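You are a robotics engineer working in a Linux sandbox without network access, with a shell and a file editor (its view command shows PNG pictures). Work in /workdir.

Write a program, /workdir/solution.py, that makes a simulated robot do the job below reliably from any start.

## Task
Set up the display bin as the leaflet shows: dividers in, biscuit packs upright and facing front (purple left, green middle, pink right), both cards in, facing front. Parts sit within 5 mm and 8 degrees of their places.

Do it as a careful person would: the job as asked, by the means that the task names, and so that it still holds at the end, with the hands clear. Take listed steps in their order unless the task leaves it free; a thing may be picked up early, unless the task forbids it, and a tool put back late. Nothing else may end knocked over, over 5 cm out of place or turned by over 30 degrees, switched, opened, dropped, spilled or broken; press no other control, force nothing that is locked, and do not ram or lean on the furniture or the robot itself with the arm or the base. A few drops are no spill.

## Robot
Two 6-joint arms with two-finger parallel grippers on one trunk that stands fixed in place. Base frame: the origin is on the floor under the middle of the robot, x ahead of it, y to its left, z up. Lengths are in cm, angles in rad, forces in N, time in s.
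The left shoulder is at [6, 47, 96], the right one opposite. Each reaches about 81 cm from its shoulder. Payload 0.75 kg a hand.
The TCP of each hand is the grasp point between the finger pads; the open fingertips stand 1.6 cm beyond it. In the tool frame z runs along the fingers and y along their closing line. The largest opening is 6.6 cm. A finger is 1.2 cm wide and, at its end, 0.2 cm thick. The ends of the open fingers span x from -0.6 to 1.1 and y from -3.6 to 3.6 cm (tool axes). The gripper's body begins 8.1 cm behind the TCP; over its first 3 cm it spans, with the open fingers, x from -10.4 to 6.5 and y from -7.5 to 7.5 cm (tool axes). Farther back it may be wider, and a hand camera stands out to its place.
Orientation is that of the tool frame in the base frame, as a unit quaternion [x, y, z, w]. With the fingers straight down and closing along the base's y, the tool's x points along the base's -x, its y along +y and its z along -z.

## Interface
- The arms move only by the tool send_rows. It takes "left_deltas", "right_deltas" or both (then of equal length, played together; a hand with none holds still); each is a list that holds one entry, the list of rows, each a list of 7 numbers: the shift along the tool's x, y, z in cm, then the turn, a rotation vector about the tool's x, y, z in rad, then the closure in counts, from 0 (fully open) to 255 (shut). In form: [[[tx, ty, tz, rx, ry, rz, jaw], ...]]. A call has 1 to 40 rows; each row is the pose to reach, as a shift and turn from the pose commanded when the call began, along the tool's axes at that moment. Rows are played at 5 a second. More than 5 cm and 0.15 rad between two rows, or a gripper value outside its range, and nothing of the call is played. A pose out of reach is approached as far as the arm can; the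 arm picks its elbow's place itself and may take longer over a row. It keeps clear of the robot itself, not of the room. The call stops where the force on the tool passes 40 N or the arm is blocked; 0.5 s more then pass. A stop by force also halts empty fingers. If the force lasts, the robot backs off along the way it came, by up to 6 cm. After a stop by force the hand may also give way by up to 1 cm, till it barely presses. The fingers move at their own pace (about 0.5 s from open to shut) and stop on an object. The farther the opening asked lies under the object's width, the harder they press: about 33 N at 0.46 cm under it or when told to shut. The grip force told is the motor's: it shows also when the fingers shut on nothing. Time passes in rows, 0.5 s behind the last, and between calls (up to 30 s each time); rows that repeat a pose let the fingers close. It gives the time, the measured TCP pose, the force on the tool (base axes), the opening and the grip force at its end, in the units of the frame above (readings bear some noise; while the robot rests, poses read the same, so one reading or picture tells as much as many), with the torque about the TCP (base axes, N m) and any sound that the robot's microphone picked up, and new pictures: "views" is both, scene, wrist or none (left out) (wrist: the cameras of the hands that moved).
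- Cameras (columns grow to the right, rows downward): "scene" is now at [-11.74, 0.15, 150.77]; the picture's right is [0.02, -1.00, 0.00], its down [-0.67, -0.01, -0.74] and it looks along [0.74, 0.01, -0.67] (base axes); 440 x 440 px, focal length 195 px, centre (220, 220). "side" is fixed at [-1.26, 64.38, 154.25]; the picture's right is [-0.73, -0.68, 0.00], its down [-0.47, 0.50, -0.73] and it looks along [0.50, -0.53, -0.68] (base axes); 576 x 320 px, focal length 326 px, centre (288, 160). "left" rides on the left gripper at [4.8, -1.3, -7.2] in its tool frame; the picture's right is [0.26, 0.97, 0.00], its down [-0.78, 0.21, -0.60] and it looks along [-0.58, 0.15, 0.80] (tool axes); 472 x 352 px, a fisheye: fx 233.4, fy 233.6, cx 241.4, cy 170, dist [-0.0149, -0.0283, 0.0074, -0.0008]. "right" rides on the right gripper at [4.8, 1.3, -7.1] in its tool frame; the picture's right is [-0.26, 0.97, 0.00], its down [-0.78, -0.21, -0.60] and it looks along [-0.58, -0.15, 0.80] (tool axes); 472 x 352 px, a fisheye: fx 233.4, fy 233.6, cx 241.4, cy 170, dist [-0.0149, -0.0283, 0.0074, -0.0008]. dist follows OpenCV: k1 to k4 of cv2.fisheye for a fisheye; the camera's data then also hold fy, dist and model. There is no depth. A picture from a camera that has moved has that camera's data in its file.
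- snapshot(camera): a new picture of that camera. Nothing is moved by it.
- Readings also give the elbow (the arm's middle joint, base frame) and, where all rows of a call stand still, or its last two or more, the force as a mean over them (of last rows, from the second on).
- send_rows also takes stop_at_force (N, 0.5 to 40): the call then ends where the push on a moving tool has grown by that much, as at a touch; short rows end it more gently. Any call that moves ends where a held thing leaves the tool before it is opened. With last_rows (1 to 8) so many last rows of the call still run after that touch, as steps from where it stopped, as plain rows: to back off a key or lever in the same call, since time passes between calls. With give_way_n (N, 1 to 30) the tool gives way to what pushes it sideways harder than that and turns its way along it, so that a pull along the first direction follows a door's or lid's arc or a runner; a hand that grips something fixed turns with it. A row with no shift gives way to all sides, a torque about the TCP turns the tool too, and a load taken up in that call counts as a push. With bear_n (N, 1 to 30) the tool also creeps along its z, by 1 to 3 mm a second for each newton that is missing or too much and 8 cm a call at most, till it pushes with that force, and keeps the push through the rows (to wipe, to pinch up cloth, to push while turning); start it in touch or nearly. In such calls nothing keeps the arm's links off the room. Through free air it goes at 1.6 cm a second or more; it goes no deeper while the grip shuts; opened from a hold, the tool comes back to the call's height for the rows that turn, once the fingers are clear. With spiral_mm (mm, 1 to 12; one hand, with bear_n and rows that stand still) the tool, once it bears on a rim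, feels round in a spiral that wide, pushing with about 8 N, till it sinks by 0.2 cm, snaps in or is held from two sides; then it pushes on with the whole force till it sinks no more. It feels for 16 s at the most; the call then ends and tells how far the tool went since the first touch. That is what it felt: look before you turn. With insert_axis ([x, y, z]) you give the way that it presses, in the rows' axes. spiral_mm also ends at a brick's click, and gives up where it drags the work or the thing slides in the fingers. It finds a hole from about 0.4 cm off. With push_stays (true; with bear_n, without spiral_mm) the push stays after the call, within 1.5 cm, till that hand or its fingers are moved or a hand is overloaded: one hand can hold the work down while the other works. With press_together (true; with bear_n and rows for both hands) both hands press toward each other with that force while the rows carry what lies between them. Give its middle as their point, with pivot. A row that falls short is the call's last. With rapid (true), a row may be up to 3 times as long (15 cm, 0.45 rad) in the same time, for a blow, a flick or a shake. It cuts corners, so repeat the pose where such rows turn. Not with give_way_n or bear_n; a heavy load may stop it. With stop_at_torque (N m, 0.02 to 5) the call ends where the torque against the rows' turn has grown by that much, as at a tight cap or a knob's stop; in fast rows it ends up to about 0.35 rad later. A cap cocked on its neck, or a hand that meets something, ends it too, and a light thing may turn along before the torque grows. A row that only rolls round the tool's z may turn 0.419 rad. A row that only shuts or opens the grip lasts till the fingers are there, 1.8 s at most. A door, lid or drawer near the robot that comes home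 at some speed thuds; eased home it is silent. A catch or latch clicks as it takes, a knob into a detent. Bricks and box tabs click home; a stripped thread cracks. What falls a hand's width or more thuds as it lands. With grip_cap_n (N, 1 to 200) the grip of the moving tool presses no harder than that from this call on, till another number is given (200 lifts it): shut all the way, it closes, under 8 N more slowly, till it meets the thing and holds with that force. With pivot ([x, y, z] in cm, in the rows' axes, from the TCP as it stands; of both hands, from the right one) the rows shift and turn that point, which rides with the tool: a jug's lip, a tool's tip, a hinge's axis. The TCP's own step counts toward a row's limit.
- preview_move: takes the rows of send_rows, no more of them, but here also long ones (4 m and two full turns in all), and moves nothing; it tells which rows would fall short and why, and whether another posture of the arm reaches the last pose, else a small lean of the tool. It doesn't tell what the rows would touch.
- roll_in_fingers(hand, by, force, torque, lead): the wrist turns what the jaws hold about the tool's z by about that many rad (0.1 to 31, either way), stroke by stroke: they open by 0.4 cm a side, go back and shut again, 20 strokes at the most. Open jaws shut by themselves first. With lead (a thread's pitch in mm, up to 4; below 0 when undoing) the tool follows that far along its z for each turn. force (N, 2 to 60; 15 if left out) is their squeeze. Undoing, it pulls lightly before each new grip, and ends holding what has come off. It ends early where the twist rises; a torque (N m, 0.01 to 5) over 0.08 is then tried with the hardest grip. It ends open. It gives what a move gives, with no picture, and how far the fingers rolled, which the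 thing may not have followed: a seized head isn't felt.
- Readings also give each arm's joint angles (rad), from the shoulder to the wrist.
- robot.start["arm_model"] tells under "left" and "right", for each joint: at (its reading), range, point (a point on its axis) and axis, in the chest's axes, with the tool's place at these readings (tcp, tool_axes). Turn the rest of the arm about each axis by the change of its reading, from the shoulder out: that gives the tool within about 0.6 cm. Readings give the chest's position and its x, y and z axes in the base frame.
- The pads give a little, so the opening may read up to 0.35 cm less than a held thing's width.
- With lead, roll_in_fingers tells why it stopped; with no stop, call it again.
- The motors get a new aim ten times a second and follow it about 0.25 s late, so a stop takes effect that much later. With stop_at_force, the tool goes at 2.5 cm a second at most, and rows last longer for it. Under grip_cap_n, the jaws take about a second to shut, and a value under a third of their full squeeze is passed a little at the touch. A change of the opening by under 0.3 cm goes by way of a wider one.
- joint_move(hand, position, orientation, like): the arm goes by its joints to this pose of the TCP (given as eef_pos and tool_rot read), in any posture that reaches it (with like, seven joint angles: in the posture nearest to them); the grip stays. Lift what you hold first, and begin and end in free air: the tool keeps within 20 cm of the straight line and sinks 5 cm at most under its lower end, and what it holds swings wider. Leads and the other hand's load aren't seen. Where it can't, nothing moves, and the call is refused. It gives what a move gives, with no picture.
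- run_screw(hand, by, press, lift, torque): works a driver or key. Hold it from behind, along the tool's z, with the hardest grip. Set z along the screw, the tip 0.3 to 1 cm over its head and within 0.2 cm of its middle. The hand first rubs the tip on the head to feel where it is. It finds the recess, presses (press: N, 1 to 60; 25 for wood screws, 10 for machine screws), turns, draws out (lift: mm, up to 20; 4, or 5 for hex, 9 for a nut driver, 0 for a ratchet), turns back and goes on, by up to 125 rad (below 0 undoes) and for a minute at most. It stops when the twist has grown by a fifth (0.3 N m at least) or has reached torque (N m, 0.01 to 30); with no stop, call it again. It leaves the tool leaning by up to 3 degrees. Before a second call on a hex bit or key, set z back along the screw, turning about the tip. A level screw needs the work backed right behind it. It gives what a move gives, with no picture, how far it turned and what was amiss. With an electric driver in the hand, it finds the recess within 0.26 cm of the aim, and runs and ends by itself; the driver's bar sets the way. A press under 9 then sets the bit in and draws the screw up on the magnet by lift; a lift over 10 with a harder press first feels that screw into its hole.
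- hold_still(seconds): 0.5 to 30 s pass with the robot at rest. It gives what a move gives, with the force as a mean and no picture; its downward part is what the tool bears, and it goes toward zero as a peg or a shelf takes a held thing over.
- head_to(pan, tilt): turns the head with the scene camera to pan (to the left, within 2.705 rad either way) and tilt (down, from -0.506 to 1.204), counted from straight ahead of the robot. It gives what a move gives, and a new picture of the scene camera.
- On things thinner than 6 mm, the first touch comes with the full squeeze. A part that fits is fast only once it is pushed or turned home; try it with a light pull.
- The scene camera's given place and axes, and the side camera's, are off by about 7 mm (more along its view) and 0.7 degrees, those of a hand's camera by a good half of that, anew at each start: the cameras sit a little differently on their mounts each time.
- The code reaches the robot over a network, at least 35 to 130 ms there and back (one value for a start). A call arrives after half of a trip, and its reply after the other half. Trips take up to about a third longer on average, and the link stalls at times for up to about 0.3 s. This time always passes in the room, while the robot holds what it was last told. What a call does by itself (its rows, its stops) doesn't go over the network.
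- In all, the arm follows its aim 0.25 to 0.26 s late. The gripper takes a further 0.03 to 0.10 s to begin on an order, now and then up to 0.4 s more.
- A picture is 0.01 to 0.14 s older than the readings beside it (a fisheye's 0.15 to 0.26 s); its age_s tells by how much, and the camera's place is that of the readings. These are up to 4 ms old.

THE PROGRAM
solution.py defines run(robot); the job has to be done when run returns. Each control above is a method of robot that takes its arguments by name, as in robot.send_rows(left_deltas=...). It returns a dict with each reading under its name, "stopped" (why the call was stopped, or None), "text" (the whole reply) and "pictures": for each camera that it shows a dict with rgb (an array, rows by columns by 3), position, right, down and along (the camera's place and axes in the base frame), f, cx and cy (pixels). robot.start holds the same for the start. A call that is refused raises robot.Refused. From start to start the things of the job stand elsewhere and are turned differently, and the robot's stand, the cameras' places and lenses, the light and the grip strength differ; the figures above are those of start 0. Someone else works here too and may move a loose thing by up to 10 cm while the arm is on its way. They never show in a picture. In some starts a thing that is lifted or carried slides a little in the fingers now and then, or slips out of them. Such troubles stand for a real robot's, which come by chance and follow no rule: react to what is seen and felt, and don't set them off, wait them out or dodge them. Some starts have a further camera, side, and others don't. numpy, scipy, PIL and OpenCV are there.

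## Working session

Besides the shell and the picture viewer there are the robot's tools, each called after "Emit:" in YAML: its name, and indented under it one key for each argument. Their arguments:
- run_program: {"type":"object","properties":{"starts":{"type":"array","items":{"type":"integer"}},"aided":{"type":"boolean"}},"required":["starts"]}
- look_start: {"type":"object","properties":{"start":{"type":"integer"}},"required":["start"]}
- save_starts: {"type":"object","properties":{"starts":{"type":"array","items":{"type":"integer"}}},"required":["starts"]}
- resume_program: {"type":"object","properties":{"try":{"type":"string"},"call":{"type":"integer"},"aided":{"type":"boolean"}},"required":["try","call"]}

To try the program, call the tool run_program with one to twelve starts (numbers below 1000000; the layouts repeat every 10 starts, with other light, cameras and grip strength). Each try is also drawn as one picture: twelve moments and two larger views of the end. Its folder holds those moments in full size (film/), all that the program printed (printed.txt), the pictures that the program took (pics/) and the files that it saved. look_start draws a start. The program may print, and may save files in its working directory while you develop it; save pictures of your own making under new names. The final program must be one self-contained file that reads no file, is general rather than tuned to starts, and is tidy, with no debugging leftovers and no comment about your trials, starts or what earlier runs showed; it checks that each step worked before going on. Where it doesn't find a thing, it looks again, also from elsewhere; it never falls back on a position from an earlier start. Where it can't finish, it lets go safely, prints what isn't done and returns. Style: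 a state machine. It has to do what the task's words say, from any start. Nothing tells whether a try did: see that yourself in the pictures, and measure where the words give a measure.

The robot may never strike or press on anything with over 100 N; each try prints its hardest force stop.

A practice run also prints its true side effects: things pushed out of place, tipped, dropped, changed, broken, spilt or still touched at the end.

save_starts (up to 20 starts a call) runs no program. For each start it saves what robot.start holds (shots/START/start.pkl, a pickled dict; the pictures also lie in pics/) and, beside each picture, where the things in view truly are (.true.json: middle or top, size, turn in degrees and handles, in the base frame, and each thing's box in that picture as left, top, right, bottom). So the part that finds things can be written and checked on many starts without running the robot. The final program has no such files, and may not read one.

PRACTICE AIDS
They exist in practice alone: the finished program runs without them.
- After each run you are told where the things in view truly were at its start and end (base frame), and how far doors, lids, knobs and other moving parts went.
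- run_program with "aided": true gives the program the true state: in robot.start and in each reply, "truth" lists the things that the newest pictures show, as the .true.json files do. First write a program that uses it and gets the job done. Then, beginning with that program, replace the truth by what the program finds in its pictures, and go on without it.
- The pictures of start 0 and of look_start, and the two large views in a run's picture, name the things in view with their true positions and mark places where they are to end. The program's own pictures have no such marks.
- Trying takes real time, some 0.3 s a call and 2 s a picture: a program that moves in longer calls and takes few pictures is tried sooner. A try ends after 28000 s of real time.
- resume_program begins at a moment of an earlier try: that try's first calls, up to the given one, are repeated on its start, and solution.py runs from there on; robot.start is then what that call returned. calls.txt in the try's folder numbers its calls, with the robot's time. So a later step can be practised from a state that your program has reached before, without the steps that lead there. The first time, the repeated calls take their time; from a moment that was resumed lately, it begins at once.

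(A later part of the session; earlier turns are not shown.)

```bash
cd /workdir; cat src/h_job.py
```

```text
# ---------------------------------------------------------------- the job

# How many rounds, and how many troubles, one task may take before it is left undone.
MOST_ROUNDS, MOST_TROUBLES = 40, 8


def lane(pose, low, high, margin):
    """An upright box around the given corners of a thing's frame."""
    return Solids.box([low[0] - margin, low[1] - margin, -200], [high[0] + margin, high[1] + margin, 200]).at(pose)


class Job:
    """The state machine. Each state is a method that returns the name of the next state."""

    def __init__(self, robot):
        self.room = Room(robot)
        self.work = Work(self.room)
        self.state, self.undone = "choose", []
        self.rounds, self.troubles = Counter(), Counter()
        self.calibrated, self.written_off = False, 0
        self.bin_home = self.rack_home = self.pack = self.picker = None

    def step(self):
        try:
            self.state = getattr(self, self.state)()
        except (Trouble, self.room.robot.Refused) as trouble:
            print(f"{self.task}, {self.state}: {trouble}")
            self.troubles[self.task] += 1
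            self.state = "choose" if self.state == "recover" else "recover"

    @property
    def place(self):
        """The next place to be filled."""
        return next((place for place in PLACES if place not in self.room.placed and place.name not in self.undone), None)

    @property
    def task(self):
        tasks = ["finding the bin and the rack"] * (not (self.room.bin and self.room.rack))
        tasks += [place.name for place in PLACES if place not in self.room.placed]
        tasks += ["putting the bin back"] * (self.bin_home is not None) + ["putting the rack back"] * (self.rack_home is not None)
        return next((task for task in tasks if task not in self.undone), "parking")

    @property
    def bin_goal(self):
        """The pose of the bin while it is filled; the farther it is off the middle, the nearer it has to be."""
        pose = self.room.bin.pose
        return pose if self.room.placed else flat(WORKING_X - 0.35 * abs(pose[1, 3]), pose[1, 3], self.room.table, heading(pose))

    def lanes(self):
        """Where no pack is to be left lying."""
        room = self.room
        solids = lane(self.bin_goal, [-20, -13.3], [30, 13.3], 3.5)
        if room.stock or self.rack_home is not None:
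            solids = solids + lane(shift(y=room.rack.pose[1, 3]), [50, -9], [90, 9], 3)
        return solids

    def in_the_way(self, solids):
        packs = [pack for pack in self.room.packs if solids.clearance(carry(pack.pose, pack.skin)) < 0]
        return min(packs, key=lambda pack: pack.pose[0, 3], default=None)

    def reach(self, arm, place, grip):
        """By how many cm the arm reaches a place, and the way down to it, with this grip on the part."""
        return min(arm.reserve(raised(self.bin_goal @ place.seat @ grip, cm)) for cm in (0, place.approach))

    def pickers(self):
        """The arms that may pick the next pack, because the other one reaches its place."""
        reaches = [self.reach(arm, self.place, taking_grip(arm)) for arm in self.room.arms]
        return [self.room.other(arm) for arm, cm in zip(self.room.arms, reaches) if cm >= min(0.3, max(reaches))]

    def plate_choices(self, arm, index):
        """The grips on a plate in the rack that also serve at its place in the bin."""
        kind = STOCK[index]
        place = self.place if kind == self.place.kind else [place for place in PLACES if place.kind == kind][STOCK[:index].count(kind)]
        grips = plate_grips(kind)
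        reaches = [self.reach(arm, place, grip) for grip in grips]
        return [grip for grip, cm in zip(grips, reaches) if cm > min(0.7, max(reaches) - 0.3)]

    def rack_cost(self, arm):
        """Gives, for a pose of the rack, by how much its plates are out of reach."""
        choices = {index: self.plate_choices(arm, index) for index in self.room.stock}
        return lambda pose: max(1.0 - min(1.0, max(arm.reserve(pose @ groove(index) @ grip) for grip in grips))
                                for index, grips in choices.items())

    # ------------------------------------------------------------ states

    def choose(self):
        room, place, task = self.room, self.place, self.task
        self.rounds[task] += 1
        if self.rounds[task] > MOST_ROUNDS or self.troubles[task] > MOST_TROUBLES:
            return "give_up"
        if not room.bin or not room.rack:
            return "finish" if self.undone else "survey" if self.calibrated else "calibrate"
        if room.bin_in_doubt:
            return "find_bin"
        if room.holder:
            return "insert" if room.holder.held.width <= 2 * PACK[2] else "hand_over"
        if sum(map(room.missing, FLAVOURS)) > self.written_off:
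            return "search"
        if place is None:
            return {"putting the bin back": "return_bin", "putting the rack back": "return_rack", "parking": "finish"}[task]
        if room.bin.pose[0, 3] > self.bin_goal[0, 3] + 0.8:
            self.pack, self.picker = self.in_the_way(lane(self.bin_goal, [-10.7, -13.3], [0, 13.3], 2.0)), None
            return "shift_pack" if self.pack else "pull_bin"
        return "take_pack" if place.kind in FLAVOURS else "take_plate"

    def calibrate(self):
        room = self.room
        for arm in room.arms:
            room.park(arm)
        for arm in room.arms:
            views = []
            room.travel(arm, posture(arm, SURVEY[self.troubles[self.task] % len(SURVEY)]))
            for opening in (1.2, 3.0, 4.8, WIDEST):
                arm.grip(opening)
                views.append(room.look(arm))
            if not calibrate_mount(arm, views):
                raise Trouble(f"the {arm.side} camera does not show the fingers")
        self.calibrated = True
        return "survey"

    def survey(self):
        room, views = self.room, []
        for arm in room.arms:
            for view in room.tour(arm):
                room.observe(view)
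                views.append(view)
            for x, y, side in ((-3, 3, (-0.7, 0.2, 1)), (0, 6, (0.1, 0.8, 1)), (0, 0, (-0.4, 0.4, 1))) if room.bin else ():
                for view in room.views_of(arm, carry(room.bin.pose, [x, y * arm.sign, 2]), [side], 22):
                    room.observe(view)
            room.park(arm)
        for view in views:
            view.refresh()
        if not room.bin:
            raise Trouble("the bin is not to be seen")
        room.sight_leaflet(views)
        if not room.sight_rack([view for view in views if spot_rack(view, room.table)][:3], 5):
            raise Trouble("the rack is not to be seen")
        return "choose"

    def search(self):
        """Looks for missing packs, first around the last lead and then over the whole table."""
        room = self.room

        def views():
            first = room.left if room.lead is None else room.nearer(room.lead)
            if room.lead is not None:
                yield from room.views_of(first, [*room.lead[:2, 3], room.table], ((-0.6, 0.4, 1), (-0.6, -0.3, 1)), 28)
            for arm in (first, room.other(first)):
                yield from room.tour(arm)
                room.park(arm)

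        for view in views():
            room.observe(view)
            if sum(map(room.missing, FLAVOURS)) <= self.written_off:
                break
        self.written_off = sum(map(room.missing, FLAVOURS))
        return "choose"

    def find_bin(self):
        room = self.room
        self.work.look_at_bin(room.other(room.holder) if room.holder else room.arms[self.troubles[self.task] % 2])
        return "choose"

    def pull_bin(self):
        if self.bin_home is None:
            self.bin_home = self.room.bin.pose
        self.work.pull_bin(self.bin_goal)
        return "choose"

    def take_plate(self):
        room = self.room
        arm = room.nearer(room.rack.pose)
        self.work.look_at_rack()
        if self.rack_cost(arm)(room.rack.pose) > 0.6:
            return "pull_rack"
        index = min((index for index, plate in room.stock.items() if plate.kind == self.place.kind), default=None)
        if index is None:
            raise Trouble(f"the rack holds no {self.place.kind}")
        plate = room.stock[index]
        grip = max(self.plate_choices(arm, index), key=lambda grip: min(arm.reserve(plate.pose @ grip), 0.3))
        self.work.pick_plate(arm, index, grip)
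        return "insert"

    def pull_rack(self):
        """Draws the rack nearer by the top edge of a plate in it."""
        room = self.room
        arm, start, reach = room.nearer(room.rack.pose), room.rack.pose, self.rack_cost(room.nearer(room.rack.pose))
        if self.rack_home is None:
            self.rack_home = start
        plate = max(room.stock.values(), key=lambda plate: plate.kind == "divider")
        length, height, thickness = PLATES[plate.kind][0]
        back = (carry(inv(start) @ plate.pose, [0, height, -thickness]), np.array([-1, 0, 0]), 0.6 * length)
        fixed = room.clutter([room.rack, *room.stock.values(), *room.packs])

        def cost(pose):
            rim = carry(pose, grid([-6, -2, 2, 6], [-9, 9], [1]))
            return (reach(pose) + 0.04 * abs(wrap(heading(pose) - heading(self.rack_home)))
                    + 0.15 * abs(pose[1, 3] - self.rack_home[1, 3]) + max(0, 1.5 - fixed.clearance(rim)))

        path, poses = plan_push(arm, start, [back], 8.0, 1.6, cost, fixed)
        if not path:
            raise Trouble("no pull brings the rack nearer")
        swept = [lane(pose, [-6.1, -6], [6.1, 6], 1.5) + lane(pose, [-2, -9], [5, 9], 1) for pose in poses[2:]]
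        self.pack, self.picker = self.in_the_way(sum(swept, Solids())), None
        if self.pack:
            return "shift_pack"
        self.work.push(arm, path)
        room.move_rack(poses[-2])
        return "choose"

    def take_pack(self):
        """Picks the handiest pack of the next flavour, or has it moved to where it can be picked."""
        room, options = self.room, []
        for pack in room.packs:
            if pack.kind == self.place.kind:
                picker = max(self.pickers(), key=lambda arm: arm is room.nearer(pack.pose))
                spare, grip = handiest(picker, pack.pose, passing_grips(picker), room.clutter([pack]))
                across = spare < 0 and picker is not room.nearer(pack.pose)
                options.append(((pack.setbacks // 2 + across, -spare), pack, picker, spare, grip))
        if not options:
            self.written_off = 0
            raise Trouble(f"no {self.place.kind} pack is to be seen")
        _, self.pack, self.picker, spare, grip = min(options, key=lambda option: option[0])
        if spare < 0:
            return "shift_pack"
        self.work.pick_pack(self.picker, self.pack, grip)
        return "hand_over"

    def shift_pack(self):
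        """Picks a pack in any way, to lay it down elsewhere."""
        room, pack = self.room, self.pack
        arm = room.nearer(pack.pose)
        spare, grip = handiest(arm, pack.pose, SHIFTING_GRIPS, room.clutter([pack]))
        if spare < -0.1:
            return "push_pack"
        self.work.pick_pack(arm, pack, grip)
        return "put_down"

    def put_down(self):
        arm = self.room.holder
        spot = self.work.free_spot(arm, self.picker, Solids()) if self.picker is self.room.other(arm) else None
        for keep_clear in (self.lanes(), lane(self.bin_goal, [-10.7, -13.3], [30, 13.3], 2.0)):
            spot = self.work.free_spot(arm, arm, keep_clear) if spot is None else spot
        if spot is None:
            raise Trouble("there is no free spot on the table")
        self.work.put_down(arm, spot)
        return "choose"

    def push_pack(self):
        """Pushes a pack that no grip fits into a better pose, or clears its neighbour away."""
        room, pack = self.room, self.pack
        arm, clutter = room.nearer(pack.pose), room.clutter([pack])
        grips, rim = passing_grips(arm)[:1] + SHIFTING_GRIPS[-4:], pack.skin

        def cost(pose):
            outward = np.linalg.norm(pose[:2, 3] - arm.shoulder[:2]) - 72, abs(pose[1, 3] - room.bin.pose[1, 3]) - 49
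            return (-handiest(arm, pose, grips, clutter)[0] + 2 * max(0, -clutter.clearance(carry(pose, rim)))
                    + 2 * max(0, *outward))

        path, poses = plan_push(arm, pack.pose, box_faces(PACK, 0.1, 1.0), 2.2, 0.65, cost, clutter, Solids.box(-CORE, CORE))
        if path:
            room.calibration.release(pack)
            self.work.push(arm, path)
            print("push from", pack.pose[:2, 3], "%.0f" % heading(pack.pose), "expect", poses[-1][:2, 3], "%.0f" % heading(poses[-1]))
            pack.pose, pack.credit = poses[-1], 1
            room.observe(room.look_at(arm, pack.pose[:3, 3], (-0.7, 0.1 * arm.sign, 1), 20))
            print("   found", [(p.pose[:2, 3], round(heading(p.pose))) for p in room.packs if p.kind == pack.kind and apart(p.pose, pack.pose)[0] < 8])
            return "choose"
        near = [other for other in room.packs if other is not pack and apart(other.pose, pack.pose)[0] < 14
                and handiest(room.nearer(other.pose), other.pose, SHIFTING_GRIPS, room.clutter([other]))[0] >= -0.1]
        if not near:
            raise Trouble("a pack lies where it cannot be got at")
        self.pack, self.picker = min(near, key=lambda other: apart(other.pose, pack.pose)[0]), None
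        return "shift_pack"

    def hand_over(self):
        giver = self.room.holder
        cm, degrees = apart(inv(giver.held.grasp), passing_grips(giver)[0])
        if not self.place or giver.held.kind != self.place.kind or giver not in self.pickers() or cm > 1.5 or degrees > 25:
            return "put_down"
        self.work.hand_over(giver, self.room.other(giver))
        return "insert"

    def insert(self):
        arm = self.room.holder
        self.work.insert(arm, self.place)
        self.room.park(arm)
        return "choose"

    def return_bin(self):
        self.pack, self.picker = self.in_the_way(lane(self.bin_home, [-25, -13.3], [10.8, 13.3], 1.0)), None
        if self.pack:
            return "shift_pack"
        self.work.push_bin(self.bin_home)
        self.bin_home = None
        return "choose"

    def return_rack(self):
        room, home = self.room, self.rack_home
        self.work.look_at_rack()

        def cost(pose):
            return apart(pose, home)[0] + 0.15 * apart(pose, home)[1]

        if cost(room.rack.pose) < 2.0:
            self.rack_home = None
            return "choose"
        arm = room.nearer(room.rack.pose)
        path, poses = plan_push(arm, room.rack.pose, box_faces(RACK, RACK[2], 1.2), 8.0, 1.0, cost, room.clutter([room.rack]))
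        if not path:
            raise Trouble("no push brings the rack home")
        self.work.push(arm, path)
        room.move_rack(poses[-2])
        return "choose"

    def recover(self):
        if self.pack:
            self.pack.setbacks += 1
        for arm in sorted(self.room.arms, key=lambda arm: arm.held is not None):
            self.work.get_clear(arm)
        return "choose"

    def give_up(self):
        """Leaves the present task undone."""
        self.undone.append(self.task)
        return None if self.undone[-1] == "parking" else "choose"

    def finish(self):
        for arm in self.room.arms:
            self.room.park(arm)
        return None


def run(robot):
    job = Job(robot)
    while job.state:
        job.step()
    print("Not done: " + ", ".join(job.undone) if job.undone else "The display bin is set up.")
```

```bash
cd /workdir; cat src/g_work.py
```

```text
# ---------------------------------------------------------------- grips and pushes

TIP = np.array([0.3, 0, 1.62])
FINE_FINGERS = fingers(0.0, finger_skin(0.1))
PACK_SQUEEZE, PLATE_SQUEEZE = 8.0, 25.0
PLATE_OPENING = 2.0
# How a part that is pinched by its faces may have slid in the fingers.
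IN_PLANE = spread([0.8, 0.8, 0.12], [0.7, 0.7, 8])
# The same for a part that is held by its top and bottom edges, which may also droop.
BY_EDGES = spread([0.8, 0.3, 0.8], [3, 14, 5])
# The pose of a pack as it passes from one hand to the other.
MEETING = shift(29, 0, 90) @ turn("y", 30) @ UPRIGHT
# Where the middle of the bin is within reach of both arms.
WORKING_X = 42.7


def side_grip(sign, tilt, offset):
    """The tool in the frame of a lying pack that it grips by the top and bottom edges, at its left or right end."""
    depth = (0.75 - 0.45 * abs(np.sin(np.radians(tilt)))) / np.cos(np.radians(tilt))
    return turn("z", 90 - 90 * sign) @ shift(-offset) @ turn("y", 180 - tilt) @ shift(-TIP[0], 0, depth - TIP[2])


def top_grip(sign, tilt, along, height):
    """The tool in the frame of an upright part that it pinches from above, leaning to the part's left or right."""
    c, s = np.cos(np.radians(tilt)), np.sin(np.radians(tilt))
    x, z = np.array([-sign * c, -s, 0]), np.array([sign * s, -c, 0])
    return frame(np.stack([x, np.cross(z, x), z], 1), [-sign * along, height, 0]) @ shift(*-TIP)


def passing_grips(arm):
    """Grips on a lying pack that leave its top edge free for the other hand."""
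    return [side_grip(arm.sign, tilt, 2.0) for tilt in (20, 12, 28)]


def taking_grip(arm):
    return top_grip(arm.sign, 33, 0.3, 1.0)


SHIFTING_GRIPS = [side_grip(sign, tilt, offset) for tilt, offset in ((10, 0.5), (0, 0), (20, 1.5), (30, 2), (40, 2.3))
                  for sign in (1, -1)]


def plate_grips(kind):
    length, height, _ = PLATES[kind][0]
    return [top_grip(sign, tilt, along, height - 1.8) for tilt in (15, 22, 29, 35)
            for along in (0, 0.2 * length, 0.4 * length) for sign in (1, -1)]


def leeway(arm, pose, opening, clutter):
    """How many cm there are to spare, in reach and in room, when the hand comes down to a pose."""
    return min(arm.reserve(pose), arm.reserve(raised(pose, 7)), clutter.clearance(carry(pose, HAND_SKIN)) - 0.5,
               2 * clutter.clearance(carry(pose, fingers(opening))) + 0.4)


def handiest(arm, pose, grips, clutter):
    """The most that any of the grips on a lying pack leaves to spare, and that grip; earlier ones are preferred."""
    spare = [min(leeway(arm, pose @ grip, WIDEST, clutter), 1.0) - 0.02 * i for i, grip in enumerate(grips)]
    return max(spare), grips[np.argmax(spare)]


def box_faces(half, top, corner):
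    """The upright faces of a box: the middle of the top edge, the way inward and the half length to push on."""
    return [(np.array([-x * half[0], -y * half[1], top]), np.array([x, y, 0]), abs(y * half[0] + x * half[1]) - corner)
            for x, y in ((1, 0), (-1, 0), (0, 1), (0, -1))]


def pusher(arm, point, inward, depth):
    """The pose at which the shut fingers reach below a point on a top edge and touch there, or None.

    They stand as upright as the arm's reach allows.
    """
    x, y, _ = point - arm.shoulder
    best, most = None, 0
    for tilt in range(12, 56, 2):
        lean = turn("z", np.degrees(np.arctan2(y, x))) @ turn("y", 180 - tilt)
        tips = carry(lean, FINE_FINGERS)
        top = tips[:, 2].min() + min(depth, 1.7 * np.tan(np.radians(78 - tilt)))
        low = tips[tips[:, 2] < top]
        lead = low[low @ inward > (low @ inward).max() - 0.05].mean(0)
        pose = shift(*(point - [lead[0], lead[1], top])) @ lean
        if arm.reserve(pose) > most:
            best, most = pose, arm.reserve(pose)
        if most > 1.3:
            break
    return best


def strokes(pose, faces, radius):
    """The pushes on a thing's faces, each as the point pushed, the way inward and the poses that the thing passes.

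    The thing turns by the push's lever over the square of the radius at which it rests on the table.
    """
    for (middle, inward, half), part, angle in itertools.product(faces, np.linspace(-1, 1, 7), (-20, 0, 20)):
        point, way = middle + part * half * np.cross([0, 0, 1], inward), carry(turn("z", angle), inward)
        lever = np.cross(point, way)[2]
        cm = 0.7 * radius / np.hypot(radius, lever)
        half_turn = turn("z", np.degrees(lever / radius ** 2) * cm / 2)
        poses = list(itertools.accumulate([half_turn @ shift(*way * cm) @ half_turn] * 10, np.matmul, initial=pose))
        for count in (2, 4, 5, 6, 8, 10):
            yield point, inward, poses[:count + 1]


def plan_push(arm, pose, faces, radius, depth, cost, clutter, body=Solids()):
    """The hand's path for the push that lowers the cost of a thing's pose most, and the poses of the thing.

    The fingers keep clear of the clutter, and of the body, which moves with the thing.
    """
    options = [(cost(poses[-1]) + 0.03 * len(poses), *touch, poses) for *touch, poses in strokes(pose, faces, radius)]
    now = cost(pose)
    for after, point, inward, poses in sorted(options, key=lambda option: option[0]):
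        if after > now - 0.1:
            break
        path = []
        for at in [pose @ shift(*-0.5 * inward), *poses]:
            hand = pusher(arm, carry(at, point), at[:3, :3] @ inward, depth if path else min(depth, 1.0))
            if hand is None or (clutter + body.at(at)).clearance(carry(hand, np.r_[HAND_SKIN, fingers(0)])) < 0:
                break
            path.append(hand)
        else:
            return path, poses
    return None, None


# ---------------------------------------------------------------- the hands' work


class Work:
    """What the hands do. Every step is checked, and raises Trouble where it did not work."""

    def __init__(self, room):
        self.room = room

    def hold(self, arm, thing):
        thing.grasp, arm.held = inv(arm.pose) @ thing.pose, thing

    def fits(self, arm, width):
        return abs(arm.width - width) < (0.5 if width > 1 else 0.2)

    def close(self, arm, width, force):
        arm.grip(0, force)
        if not self.fits(arm, width):
            raise Trouble(f"the {arm.side} fingers shut to {arm.width:.2f} cm, not to {width:.2f}")

    def check_hold(self, arm):
        if not self.fits(arm, arm.held.width):
            raise Trouble(f"the {arm.side} hand has lost its hold, the fingers stand at {arm.width:.2f} cm")

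    def get_clear(self, arm):
        """Lets go of anything that is not meant to be held, and draws the hand back into free air."""
        room = self.room
        arm.note(room.robot.hold_still(seconds=0.5))
        if arm.held and not self.fits(arm, arm.held.width):
            room.lead, arm.held = arm.held.pose, None
        if not arm.held and arm.opening < arm.width - 0.1:
            arm.grip(min(arm.width + 0.8, WIDEST))
        obstacles = room.obstacles(arm)
        if obstacles.clearance(arm.skin(arm.q)) < 1.0:
            arm.goal = arm.q
            ways = [arm.over(arm.pose, 8), arm.pose @ shift(z=-5)]
            if not arm.held and (room.other(arm).body() + solids_of([room.other(arm).held])).clearance(arm.skin(arm.q)) < 2.0:
                ways.reverse()
            arm.line(next((way for way in ways if arm.joints_for(way, 0.04) is not None), arm.pose), 1.0)

    def lower(self, arm, pose, step=0.8):
        arm.line(pose, step)
        for _ in range(3):
            if arm.pose[2, 3] > pose[2, 3] + 0.3:
                arm.settle(pose, 0.3, tries=1)
        if arm.pose[2, 3] > pose[2, 3] + 0.5:
            raise Trouble(f"the {arm.side} hand met something on its way down")

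    def measure_grasp(self, arm, views, sigma):
        """Finds how the held thing lies in the hand."""
        room, thing = self.room, arm.held
        self.check_hold(arm)
        reaches = (14, 9, 6, 5)
        fit = room.refit(thing, views, sigma, reaches)
        if fit.score < 0.75:
            starts = seek(thing.shape, views, thing.pose, slides(2.0, 0.4, 40), 0.25, room.screens(views[0].arm, [thing]))
            fit = max(fit, room.refit(thing, views, sigma, reaches[1:], starts), key=lambda each: each.hits * (1.3 if each is fit else 1))
        print("  grasp %.2f/%d" % (fit.score, fit.count), (to_six(inv(thing.pose) @ fit.pose) * [10, 10, 10, 57, 57, 57]).round(1), arm.width)
        if fit.score < 0.55 or fit.hits < 12:
            raise Trouble(f"the {thing.kind} part does not show in the {arm.side} hand")
        thing.pose = fit.pose
        self.hold(arm, thing)

    # ------------------------------------------------------------ packs

    def pick_pack(self, arm, pack, grip):
        room = self.room
        arm.opening = WIDEST
        planned = pack.pose
        room.go(arm, raised(pack.pose @ grip, 6))
        if pack not in room.observe(room.look(arm)):
            room.forget(pack)
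            raise Trouble("a pack is not where it was")
        if apart(planned, pack.pose)[0] > 1.0 or apart(planned, pack.pose)[1] > 10:
            raise Trouble("a pack has moved")
        goal = pack.pose @ grip
        room.calibration.release(pack)
        arm.line(raised(goal, 2.4))
        arm.settle(raised(goal, 2.4), 0.15)
        self.lower(arm, goal)
        self.close(arm, 2 * PACK[1], PACK_SQUEEZE)
        room.forget(pack)
        self.hold(arm, pack)
        arm.line(raised(goal, 6))
        self.check_hold(arm)

    def free_spot(self, arm, picker, keep_clear):
        """A pose on the table for the pack that an arm holds, at which the picker can take it for a hand-over."""
        room, pack = self.room, arm.held
        clutter, options = room.clutter(), []
        own = np.arange(2, 50, 2) if picker is arm else np.arange(-22, 23, 2)
        for x, y, degrees in grid(np.arange(25, 58, 2), own * arm.sign, np.arange(-180, 180, 30)):
            spot = flat(x, y, room.table + pack.rest, degrees)
            if arm.reserve(spot @ inv(pack.grasp)) > 1.5 and picker.reserve(spot @ passing_grips(picker)[0]) > 1.5:
                rim = carry(spot, grid([-3.8, 0, 3.8], [-4, -2, 0, 2, 4], [0]))
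                room_left = min(clutter.clearance(rim), keep_clear.clearance(rim) + 1.5)
                if room_left > 0.8:
                    options.append((0.03 * apart(spot, pack.pose)[0] - min(room_left, 2.5), spot))
        for _, spot in sorted(options, key=lambda option: option[0]):
            if min(leeway(arm, spot @ inv(pack.grasp), WIDEST, clutter), handiest(picker, spot, passing_grips(picker), clutter)[0]) > 0.4:
                return spot
        return None

    def put_down(self, arm, spot):
        room, pack = self.room, arm.held
        room.go(arm, raised(spot @ inv(pack.grasp), 5))
        self.check_hold(arm)
        goal = spot @ inv(pack.grasp)
        arm.line(raised(goal, 0.15), 0.8)
        arm.grip(WIDEST)
        arm.held, pack.pose, pack.credit = None, spot, 1
        room.packs.append(pack)
        arm.line(raised(goal, 6))
        room.observe(room.look(arm))

    def hand_over(self, giver, taker):
        room, pack = self.room, giver.held
        room.go(giver, MEETING @ inv(pack.grasp))
        self.check_hold(giver)
        self.measure_grasp(giver, [room.look(giver)], BY_EDGES)
        goal = pack.pose @ taking_grip(taker)
        taker.opening = 3.8
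        room.go(taker, goal @ shift(z=-6))
        taker.line(goal, 1.0)
        self.close(taker, 2 * PACK[2], PACK_SQUEEZE)
        self.hold(taker, pack)
        giver.held = None
        giver.grip(WIDEST)
        giver.line(giver.pose @ shift(z=-5))
        self.measure_grasp(taker, [room.look(giver)], spread(0.5, 5))

    def push(self, arm, path):
        """Comes down beside a thing with shut fingers, pushes it along the path and rises again."""
        arm.opening = 0.0
        self.room.go(arm, arm.over(path[0], 5))
        arm.line(raised(path[0], 2))
        self.lower(arm, path[0], 0.6)
        arm.lines([*path[1:], path[-1], path[-1], raised(path[-2], 0.4), arm.over(path[-2], 5)], 0.8)

    # ------------------------------------------------------------ plates

    def pick_plate(self, arm, index, grip):
        room = self.room
        plate = room.stock[index]
        crowded = any(abs(other - index) == 1 for other in room.stock)
        arm.opening = PLATE_OPENING if crowded else 2 * PLATE_OPENING
        room.go(arm, arm.over(plate.pose @ grip, 7))
        goal = plate.pose @ grip
        arm.line(raised(goal, 2.6))
        arm.settle(raised(goal, 2.6), 0.2, tries=3)
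        self.lower(arm, goal)
        self.close(arm, 0.25, PLATE_SQUEEZE)
        del room.stock[index]
        plate.pose = arm.pose @ inv(grip)
        self.hold(arm, plate)
        arm.line(raised(goal, 2.2), 0.5)
        arm.line(arm.over(goal, 9))
        self.check_hold(arm)

    # ------------------------------------------------------------ the bin

    def goal(self, arm, place, cm):
        """The pose of the hand at which what it holds is this far over its place."""
        return raised(self.room.bin.pose @ place.seat @ inv(arm.held.grasp), cm)

    def watch(self, arm):
        """Measures the bin and the held thing with the other hand's camera; for a plate, with both."""
        room = self.room
        views = [room.look(each) for each in [room.other(arm)] + [arm] * (arm.held.kind in PLATES)]
        if not sum(room.bin in room.observe(view) for view in views):
            pose = room.sight_display(views[0], 0)
            if pose is None or apart(pose, room.bin.pose)[0] > 0.7:
                room.bin_in_doubt = True
                raise Trouble("the bin is not where it was")
        self.measure_grasp(arm, views[:1], IN_PLANE)

    def line_up(self, arm, place, cm):
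        """Brings the lower edge of the held thing to rest exactly over its place."""
        length, height, _ = BOXES[place.kind][1]
        corners = np.array([[-length, -height, 0], [length, -height, 0]])
        for _ in range(5):
            arm.line(self.goal(arm, place, cm), 0.8)
            arm.settle(self.goal(arm, place, cm), 0.1, carry(arm.held.grasp, corners))
            self.watch(arm)
            off = carry(inv(raised(self.room.bin.pose @ place.seat, cm)) @ arm.held.pose, corners) - corners
            print("  off", off.ravel() * 10)
            if (np.abs(off) < ([0.18, 0.3, 0.15] if place.kind in PLATES else 0.35)).all():
                return
        raise Trouble(f"the {place.name} does not come to rest over its place")

    def ease_in(self, arm, place):
        """Dips one corner of a pack in beside a divider, eases that aside if it leans, and brings the other corner in."""
        column, gate = np.sign(place.seat[1, 3]), place.gates[-1]
        side = column or -arm.sign
        corner = shift(-side * PACK[0], -PACK[1])
        dip = corner @ turn("z", -10 * side) @ inv(corner)
        away, close = shift(-0.5 * side, gate), shift((0.1 if column else 0.35) * side, gate)
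        stops = [away, away @ dip, close @ dip, close @ shift(y=-1.7)]
        arm.lines([self.room.bin.pose @ place.seat @ stop @ inv(arm.held.grasp) for stop in stops for _ in range(2)], 0.4)
        before = arm.held.grasp
        self.watch(arm)
        if apart(before, arm.held.grasp)[1] > 7:
            raise Trouble(f"the {place.name} has caught on a rim")

    def insert(self, arm, place):
        """Sets the held thing into its place, while the other hand's camera watches."""
        room, thing, watcher = self.room, arm.held, self.room.other(arm)
        seat = room.bin.pose @ place.seat
        room.go(arm, self.goal(arm, place, place.approach))
        arm.line(self.goal(arm, place, place.gates[0]))
        self.check_hold(arm)
        subjects = [(thing, IN_PLANE), (Thing(thing.kind, seat), IN_PLANE / 3), (room.bin, spread(0.05, 0.2))]
        face = seat[:3, 2] * np.sign(seat[:3, 2] @ [-1, watcher.sign, 0])
        room.aim_at(watcher, raised(seat, place.gates[0] / 2)[:3, 3], face + [-0.3, 0.3 * watcher.sign, 0.9], 22, subjects)
        for gate in place.gates:
            self.line_up(arm, place, gate)
        if thing.kind in FLAVOURS:
            self.ease_in(arm, place)
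        else:
            self.lower(arm, self.goal(arm, place, place.gates[-1] - 1.6), 0.5)
        self.lower(arm, self.goal(arm, place, 0.25 if thing.kind in FLAVOURS else 0), 0.6)
        self.check_hold(arm)
        arm.grip(arm.width + 0.6)
        arm.held, room.placed[place] = None, thing
        room.follow_bin()
        arm.line(raised(arm.pose, 6), 1.0)
        view = room.look(watcher)
        room.observe(view)
        fit = room.refit(thing, [view], spread(0.3, 4), (8, 5, 4))
        print("placed", place.name, "%.2f/%d" % (fit.score, fit.count), (to_six(inv(thing.pose) @ fit.pose) * [10, 10, 10, 57, 57, 57]).round(1))

    def look_at_bin(self, arm, cm=2):
        """Finds the bin, up to so many cm from where it is thought; a large change is checked by a second look."""
        room = self.room
        for side in ((-0.6, 0.4, 1), (-0.2, 0.8, 1), (-1, 0.6, 0.8), (-0.6, 0, 1)):
            for view in room.views_of(arm, carry(room.bin.pose, [-3, 3 * arm.sign, 2]), [side], 20 + cm):
                before = room.bin.pose
                pose = room.sight_display(view, cm) if room.placed else None
                if pose is not None:
                    room.move_bin(pose)
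                if room.bin in room.observe(view) or pose is not None:
                    if apart(before, room.bin.pose)[0] < 1.5:
                        room.bin_in_doubt = False
                        return
                    cm = 2
                else:
                    cm = 10
                    room.calibration.release(room.bin)
        room.bin_in_doubt = True
        raise Trouble("the bin does not show")

    def pull_bin(self, goal):
        """Draws the empty bin nearer by one of its ribs."""
        room = self.room
        arm = room.nearer(room.bin.pose)
        grip = shift(-1.5 * PITCH) @ UPRIGHT @ top_grip(arm.sign, 30, 0, 1.6)
        arm.opening = PLATE_OPENING
        room.go(arm, raised(room.bin.pose @ grip, 7))
        if room.bin not in room.observe(room.look(arm)):
            room.bin_in_doubt = True
            raise Trouble("the bin is not where it was")
        arm.line(raised(room.bin.pose @ grip, 2.5))
        self.lower(arm, room.bin.pose @ grip)
        self.close(arm, 1.1, 20)
        arm.haul(goal @ grip)
        room.move_bin(shift(*(arm.pose - room.bin.pose @ grip)[:2, 3]) @ room.bin.pose)
        arm.line(arm.pose)
        arm.grip(PLATE_OPENING)
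        arm.line(raised(arm.pose, 7))
        self.look_at_bin(arm)

    def push_bin(self, home):
        """Pushes the bin back with the tips of the open fingers at the foot of its front."""
        room = self.room
        arm = room.nearer(home)
        watcher = room.other(arm)
        touch = shift(-10.6, 0, 0.8) @ turn("y", 180 - 24) @ shift(0.15, 0, -TIP[2])
        self.look_at_bin(watcher)
        arm.opening = WIDEST
        room.go(arm, raised(room.bin.pose @ shift(-0.8) @ touch, 7))
        self.lower(arm, room.bin.pose @ shift(-0.7) @ touch)
        arm.line(room.bin.pose @ touch, 0.4)
        for short in (2.0, 0.6, 0.0, 0.0):
            if (inv(room.bin.pose) @ home)[0, 3] > short + 0.15:
                move = home @ shift(-short) @ inv(room.bin.pose)
                arm.haul(move @ arm.pose)
                room.move_bin(move @ room.bin.pose)
                self.look_at_bin(watcher)
        arm.line(shift(-2) @ arm.pose)
        arm.line(raised(arm.pose, 7))

    def look_at_rack(self):
        room = self.room
        arm = room.nearer(room.rack.pose)
        for toward, distance, cm in (((-1, -0.2, 0.9), 24, 5), ((-0.7, 0.3, 1), 32, 12), ((-0.7, -0.3, 1), 32, 12)):
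            view = room.look_at(arm, carry(room.rack.pose, [0, 0, 3]), toward, distance)
            room.observe(view)
            if room.sight_rack([view], cm):
                return
        raise Trouble("the rack does not show")
```

```bash
cd /workdir; cat src/f_room.py
```

```text
# ---------------------------------------------------------------- the room

TABLE = 74.0
PLATFORM = Solids.box([-60, -80, 0], [17.5, 80, 83.5]) + Solids.box([-30, -12, 0], [-3, 12, 170])
# The middle of the far side of the table, which the hands keep out of until the leaflet has been found.
BACKDROP = Solids.box([67, -27, 0], [100, 27, 100])
# Joint angles of the left arm; the right arm takes their mirror image.
HOME = (-0.1, -0.25, 2.0, 0.0, 1.25, 0.0)
SURVEY = ((-0.02, 0.45, 1.33, -0.02, 0.66, -2.36), (-0.1, 0.61, 1.02, -0.35, 1.16, -1.65),
          (-0.23, 0.1, 1.94, -0.69, 0.73, -1.63), (-0.67, 0.58, 1.12, -0.54, 1.6, -0.6),
          (-0.36, 0.12, 1.77, -0.02, 1.72, 0.7), (-0.6, 0.33, 1.65, 0.47, 1.6, 1.39),
          (-0.25, 0.68, 0.94, 0.65, 1.33, 2.21), (-0.51, 0.22, 1.73, 0.6, 0.75, 2.25))
# The line of sight, in the tool frame, that runs through the free part of a hand's picture.
SIGHT = unit([-0.25, 0, 1])


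def posture(arm, joints):
    return np.multiply(joints, [arm.sign, 1, 1, arm.sign, 1, arm.sign])


def effort(q, start):
    return float(np.linalg.norm((q - start) * [2, 2, 1.5, 0.7, 0.7, 0.5]))


def solids_of(things, without=()):
    return sum((thing.solids for thing in things if thing and thing not in without), Solids())


class Room:
    """Where everything is, and how the arms get about and look at it."""

    def __init__(self, robot):
        self.robot = robot
        self.arms = self.left, self.right = [Arm(robot, side) for side in ("left", "right")]
        self.calibration = Calibration(self.arms, TABLE)
        self.bin = self.rack = self.leaflet = self.lead = None
        self.packs, self.stock, self.placed = [], {}, {}
        self.bin_in_doubt = False

    @property
    def table(self):
        return self.calibration.table

    @property
    def holder(self):
        return next((arm for arm in self.arms if arm.held), None)

    def missing(self, kind):
        """How many parts of a kind are not accounted for."""
        known = [*self.packs, *self.stock.values(), *self.placed.values(), self.left.held, self.right.held]
        return max(0, sum(place.kind == kind for place in PLACES) - sum(thing.kind == kind for thing in known if thing))

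    def other(self, arm):
        return self.right if arm is self.left else self.left

    def level(self, pose):
        return flat(*pose[:2, 3], self.table, heading(pose))

    def nearer(self, pose):
        return self.left if pose[1, 3] > 0 else self.right

    def clutter(self, without=()):
        """The robot's platform and everything that stands on the table."""
        things = [self.bin, self.rack, *self.packs, *self.stock.values(), *self.placed.values()]
        return PLATFORM + (self.leaflet.solids if self.leaflet else BACKDROP) + solids_of(things, without)

    def obstacles(self, arm):
        other = self.other(arm)
        return self.clutter() + Solids.box([0, -150, 0], [200, 150, self.table]) + other.body() + solids_of([other.held])

    def screens(self, arm, without=()):
        """What may stand between the arm's camera and what it looks at."""
        things = [self.rack, *self.stock.values(), *self.placed.values(), self.left.held, self.right.held]
        return self.other(arm).body() + solids_of(things, without)

    # ------------------------------------------------------------ getting about

    def route(self, arm, q):
        """A list of joint angles that leads to q well clear of everything, or None."""
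        obstacles, home = self.obstacles(arm), posture(arm, HOME)
        ends = [(arm.skin(end), obstacles.clearance(arm.skin(end))) for end in (arm.goal, q)]

        def clear(point, margin):
            points = arm.skin(point)
            near = min(room + 0.15 * max(0, np.linalg.norm(points - end, axis=1).max() - 5) for end, room in ends)
            return obstacles.clearance(points) > min(near - 0.3, margin)

        def lifted(end, by):
            return [end - [0, by, 0, 0, 0, 0]] if by else []

        ways = sorted(itertools.product((0, 1), (0, 0.15, 0.4), (0, 0.15, 0.4)), key=sum)
        for margin, (by_home, first, last) in itertools.product((2.2, 0.8), ways):
            stops = [arm.goal, *lifted(arm.goal, first), *[home] * by_home, *lifted(q, last), q]
            path = [point for a, b in zip(stops, stops[1:]) for point in arm.joint_path(b, a)]
            if all(clear(point, margin) for point in path):
                return path
        return None

    def travel(self, arm, q):
        if q is None:
            raise Trouble(f"the {arm.side} hand cannot reach its goal")
        if arm.lost:
            arm.sync()
        other = self.other(arm)
        path = self.route(arm, q) if other.body().clearance(arm.skin(q)) > 1.0 else None
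        if path is None and not other.held:
            self.park(other)
            path = self.route(arm, q)
        if path is None:
            raise Trouble(f"the {arm.side} hand has no free way")
        if not arm.follow(path):
            raise Trouble(f"the {arm.side} hand was stopped on its way")

    def go(self, arm, pose):
        self.travel(arm, arm.joints_for(pose, 0.04))

    def park(self, arm):
        home = posture(arm, HOME)
        if arm.lost:
            arm.sync()
        if effort(arm.goal, home) > 0.01:
            arm.follow(self.route(arm, home) or arm.joint_path(home))

    def viewpoints(self, arm, target, toward, distance, subjects):
        """Joint angles from which the camera looks at a target from about the given side, best first.

        Where subjects are given, as (thing, sigma), the viewpoints are ranked by how well they measure them.
        """
        eye, found = arm.mount[:3, 3], []
        sight = unit(SIGHT - [0, eye[1] / distance, 0])
        base = np.stack([unit(np.cross([0, 1, 0], sight)), unit(np.cross(sight, np.cross([0, 1, 0], sight))), sight])
        toward = unit(toward)
        across = unit(np.cross([0.01, 0, 1], toward))
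        free = cv2.erode(arm.lens.free(arm.mount, WIDEST), np.ones((15, 15)))
        screens = [self.screens(arm, [thing]) for thing, _ in subjects]
        for a, b in grid(*[np.arange(-3, 4) * 0.22] * 2):
            back = unit(toward + a * across + b * np.cross(toward, across))
            down, spot, open_edges = unit(back * back[2] - [0.01, 0, 1]), target + distance * back, []
            for (thing, sigma), solids in zip(subjects, screens):
                edges = thing.shape(carry(inv(thing.pose), spot))
                open_edges.append((thing.pose, sigma, edges[~solids.hide(carry(thing.pose, edges.points), spot)]))
            for roll in np.radians(np.arange(-180, 180, 20)):
                R = rot(back * roll) @ np.stack([down, np.cross(-back, down), -back], 1) @ base
                tool = frame(R, spot - R @ eye)
                if arm.reserve(tool) > 1.0:
                    cost = (1 if subjects else 4) * np.hypot(a, b) + 0.15 * effort(arm.solve(tool), arm.goal)
                    for pose, sigma, edges in open_edges:
                        uv = arm.lens.project(carry(inv(tool @ arm.mount) @ pose, edges.points))
                        cost -= sharpness(edges[sample(free, uv) > 0.99], carry(inv(pose), spot), sigma)
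                    found.append((cost, tool))
        obstacles, hand = self.obstacles(arm), self.other(arm).body()
        for _, tool in sorted(found, key=lambda pair: pair[0]):
            q = arm.joints_for(tool)
            if (q is not None and obstacles.clearance(arm.skin(q)) > 2.0
                    and (subjects or not hand.hide(target[None], carry(tool, eye))[0])):
                yield q

    def look(self, arm):
        reply = self.robot.hold_still(seconds=0.5)
        for each in self.arms:
            each.note(reply)
        return View(arm, self.robot.snapshot(camera=arm.side)["pictures"][arm.side])

    def aim_at(self, arm, target, toward, distance, subjects=()):
        """Moves the camera to see a target from about the given side."""
        arm.opening = WIDEST
        for scale in (1, 1.2, 0.8, 1.45):
            for q in itertools.islice(self.viewpoints(arm, np.asarray(target), toward, scale * distance, subjects), 8):
                if self.route(arm, q):
                    return self.travel(arm, q)
        raise Trouble(f"the {arm.side} camera finds no place to look from")

    def look_at(self, arm, target, toward, distance, subjects=()):
        self.aim_at(arm, target, toward, distance, subjects)
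        return self.look(arm)

    def views_of(self, arm, target, sides, distance):
        """Pictures of a target, one after the other, from those of the given sides that the arm can get to."""
        for x, y, z in sides:
            try:
                yield self.look_at(arm, target, (x, y * arm.sign, z), distance)
            except Trouble as trouble:
                print(trouble)

    def tour(self, arm):
        """Pictures that together cover the arm's half of the table."""
        arm.opening = WIDEST
        for joints in SURVEY:
            if self.route(arm, posture(arm, joints)):
                self.travel(arm, posture(arm, joints))
                yield self.look(arm)

    # ------------------------------------------------------------ reading pictures

    def observe(self, view):
        """Updates what lies on the table, and the calibration, from one picture. Returns what was seen."""
        view.refresh()
        sightings = self.sight_packs(view)
        seen = self.calibration.fuse(view, sightings) if sightings else []
        for pack in list(self.packs):
            if pack in seen:
                pack.credit = min(pack.credit + 1, 2)
            elif self.should_show(view, pack) or pack.credit == 0:
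                pack.credit -= 1
                if pack.credit <= 0:
                    self.forget(pack)
        fit = self.sight_bin(view)
        if fit:
            self.bin = self.bin or Thing("bin", fit.pose)
            seen += self.calibration.fuse(view, [(self.bin, fit)])
        self.follow_bin()
        return seen

    def forget(self, pack):
        self.calibration.release(pack)
        if pack in self.packs:
            self.packs.remove(pack)
            self.lead = pack.pose if pack.credit >= 0 else self.lead

    def should_show(self, view, thing):
        corners = carry(thing.pose, grid([-4.5, 0, 4.5], [-3.5, 0, 3.5], [0.5]))
        line = view.eye - thing.pose[:3, 3]
        screens = self.screens(view.arm) + solids_of([self.bin])
        return (np.linalg.norm(line) < 40 and unit(line)[2] > 0.6 and sample(view.free, view.pixels(corners)).min() > 0.99
                and not screens.hide(corners, view.eye).any())

    def sight_packs(self, view):
        cm, degrees = self.calibration.doubt(view)
        taken, held = solids_of([self.bin, self.rack]), solids_of([self.left.held, self.right.held])
        sightings = []
        for guess in [pack.pose for pack in self.packs] + spot_packs(view, self.table + 1.03):
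            line = view.eye - guess[:3, 3]
            if (unit(line)[2] < 0.45 or taken.clearance(guess[None, :3, 3]) < 1.5
                    or (taken + held).hide(guess[None, :3, 3], view.eye)[0]
                    or any(apart(guess, fit.pose)[0] < 4 for _, fit in sightings)):
                continue
            off = cm + np.linalg.norm(line) * np.radians(degrees) * 0.7
            sigma = spread([1 + off, 1 + off, off], [degrees + 1, degrees + 1, 8])
            fit = Fit(print_shape, [view], guess, sigma, (np.clip(150 / np.linalg.norm(line), 4, 9), 4, 3))
            flavour = fit.score > 0.65 and fit.count > 15 and flavour_at(view, fit.pose)
            if not flavour:
                continue
            fit = Fit(SHAPES[flavour], [view], fit.pose, sigma, (3, 2.5))
            if fit.score < 0.72 or fit.count < 35:
                continue
            near = [pack for pack in self.packs if pack.kind == flavour and apart(pack.pose, fit.pose)[0] < 5]
            if not near:
                near = [Thing(flavour, fit.pose)]
                self.packs += near
            if all(near[0] is not thing for thing, _ in sightings):
                sightings.append((near[0], fit))
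        return sightings

    def sight_bin(self, view):
        """Fits the bin's own edges. An empty bin that has been moved is sought; others have to be where they are thought."""
        known = self.placed or self.bin in self.calibration.marks
        guesses = [self.bin.pose] if known or (self.bin and not self.bin_in_doubt) else spot_bin(view, self.table)[:1]
        if not guesses or np.linalg.norm(guesses[0][:3, 3] - view.eye) > 40:
            return None
        cm, degrees = self.calibration.doubt(view)
        sigma = spread([1.0, 1.0, cm + 0.2], [degrees + 0.2, degrees + 0.2, 4])
        starts = [(0, 0, 0)] if known else grid([-3.2, -1.6, 0, 1.6, 3.2], [-1.2, 0, 1.2], [-3, 3])
        screens, reaches = [self.screens(view.arm)], (6, 4, 3, 2.5) if self.placed else (10, 7, 5, 3, 2.5)
        fit = max((Fit(bin_shape, [view], guesses[0] @ flat(x, y, 0, angle), sigma, reaches, screens)
                   for x, y, angle in starts), key=lambda fit: fit.hits)
        least = 40 if self.placed else 60 if known else 110
        return fit if fit.score > 0.6 and fit.hits > least else None

    def sight_display(self, view, cm):
        """Fits the bin together with the plates in it, up to so many cm from where it is thought. Returns its pose or None."""
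        plates = {place: thing for place, thing in self.placed.items() if place.kind in PLATES}
        members, screens = [(place.kind, place.seat) for place in plates], self.screens(view.arm, plates.values())
        starts = [self.bin.pose]
        if cm and members:
            starts += list(seek(group_shape(members), [view], self.bin.pose, slides(cm, 0.8, min(3 * cm, 20)), 0.4, screens))
        shape, sigma = group_shape([("bin", np.eye(4)), *members]), spread([1.5, 1.5, 0.15], [0.4, 0.4, 6])
        fit = max((Fit(shape, [view], start, sigma, (9, 6, 5, 5), [screens]) for start in starts), key=lambda fit: fit.hits)
        print("  display %.2f/%d" % (fit.score, fit.count), (to_six(inv(self.bin.pose) @ fit.pose) * [10, 10, 10, 57, 57, 57]).round(1))
        return self.level(fit.pose) if fit.score > 0.45 and fit.hits > 40 else None

    def move_bin(self, pose):
        self.calibration.release(self.bin)
        self.bin.pose = self.level(pose)
        self.follow_bin()

    def move_rack(self, pose):
        self.rack.pose = self.level(pose)
        for index, plate in self.stock.items():
            plate.pose = self.rack.pose @ groove(index)

    def follow_bin(self):
        for place, thing in self.placed.items():
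            thing.pose = self.bin.pose @ place.seat

    def sight_rack(self, views, cm):
        """Fits the rack, and then each plate that is still in it, to pictures. Returns whether it showed."""
        left = list(self.stock if self.rack else range(len(STOCK)))
        shape = group_shape([("rack", np.eye(4))] + [(STOCK[index], groove(index)) for index in left])
        guesses = [self.rack.pose] if self.rack else [guess for view in views for guess in spot_rack(view, self.table)]
        sigma = spread([2, 2, 0.2], [0.7, 0.7, 10])
        fits = [Fit(shape, views, start, sigma, (10, 7, 5, 4, 4))
                for guess in guesses[:2] for start in seek(shape, views, guess, slides(cm, 1.0, 24), 0.8)]
        fit = max(fits, key=lambda fit: fit.hits, default=None)
        if fit is None or fit.score < 0.37 or fit.hits < 30:
            return False
        self.rack = self.rack or Thing("rack", fit.pose)
        self.stock = {index: Thing(STOCK[index], fit.pose) for index in left}
        self.move_rack(fit.pose)
        fit = self.refit(self.rack, views, spread([0.5, 0.5, 0.1], [0.3, 0.3, 3]), (7, 5, 3))
        print("  rack %.2f/%d" % (fit.score, fit.count), (to_six(inv(self.rack.pose) @ fit.pose) * [10, 10, 10, 57, 57, 57]).round(1))
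        if fit.score > 0.6 and fit.hits > 30:
            self.move_rack(fit.pose)
        for index in self.stock:
            self.sight_plate(index, views)
        return True

    def sight_plate(self, index, views):
        """Finds how a plate leans in its groove. Returns whether it showed."""
        plate, sigma = self.stock[index], spread([0.7, 0.07, 0.12], [2, 1, 0.7])
        fit = self.refit(plate, views, sigma, (8, 5, 4, 3), [self.rack.pose @ groove(index, *place) for place in grid([-0.6, 0.6], [-6, 0, 6])])
        print("  plate", index, "%.2f/%d" % (fit.score, fit.count), (to_six(inv(self.rack.pose @ groove(index)) @ fit.pose) * [10, 10, 10, 57, 57, 57]).round(1))
        if fit.score > 0.45:
            plate.pose = fit.pose
        return fit.score > 0.45

    def sight_leaflet(self, views):
        """Seeks the leaflet behind the bin."""
        start = seek(SHAPES["leaflet"], views, flat(self.bin.pose[0, 3] + 20, self.bin.pose[1, 3], self.table, 0), slides(7, 1.0, 0), 0.8)
        fit = Fit(SHAPES["leaflet"], views, start[0], spread([2, 2, 0.2], [0.3, 0.3, 4]), (10, 7, 5, 4))
        print("  leaflet %.2f/%d" % (fit.score, fit.count), fit.pose[:3, 3], heading(fit.pose))
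        if fit.score > 0.4:
            self.leaflet = Thing("leaflet", self.level(fit.pose))

    def refit(self, thing, views, sigma, reaches, starts=()):
        """The best fit of a thing, from where it is thought to be or from the given poses."""
        ribs = RIBS.at(self.bin.pose) if self.bin else Solids()
        screens = [self.screens(view.arm, [thing]) + ribs for view in views]
        fits = [Fit(thing.shape, views, start, sigma, reaches, screens) for start in list(starts) or [thing.pose]]
        return max(fits, key=lambda fit: fit.hits)
```

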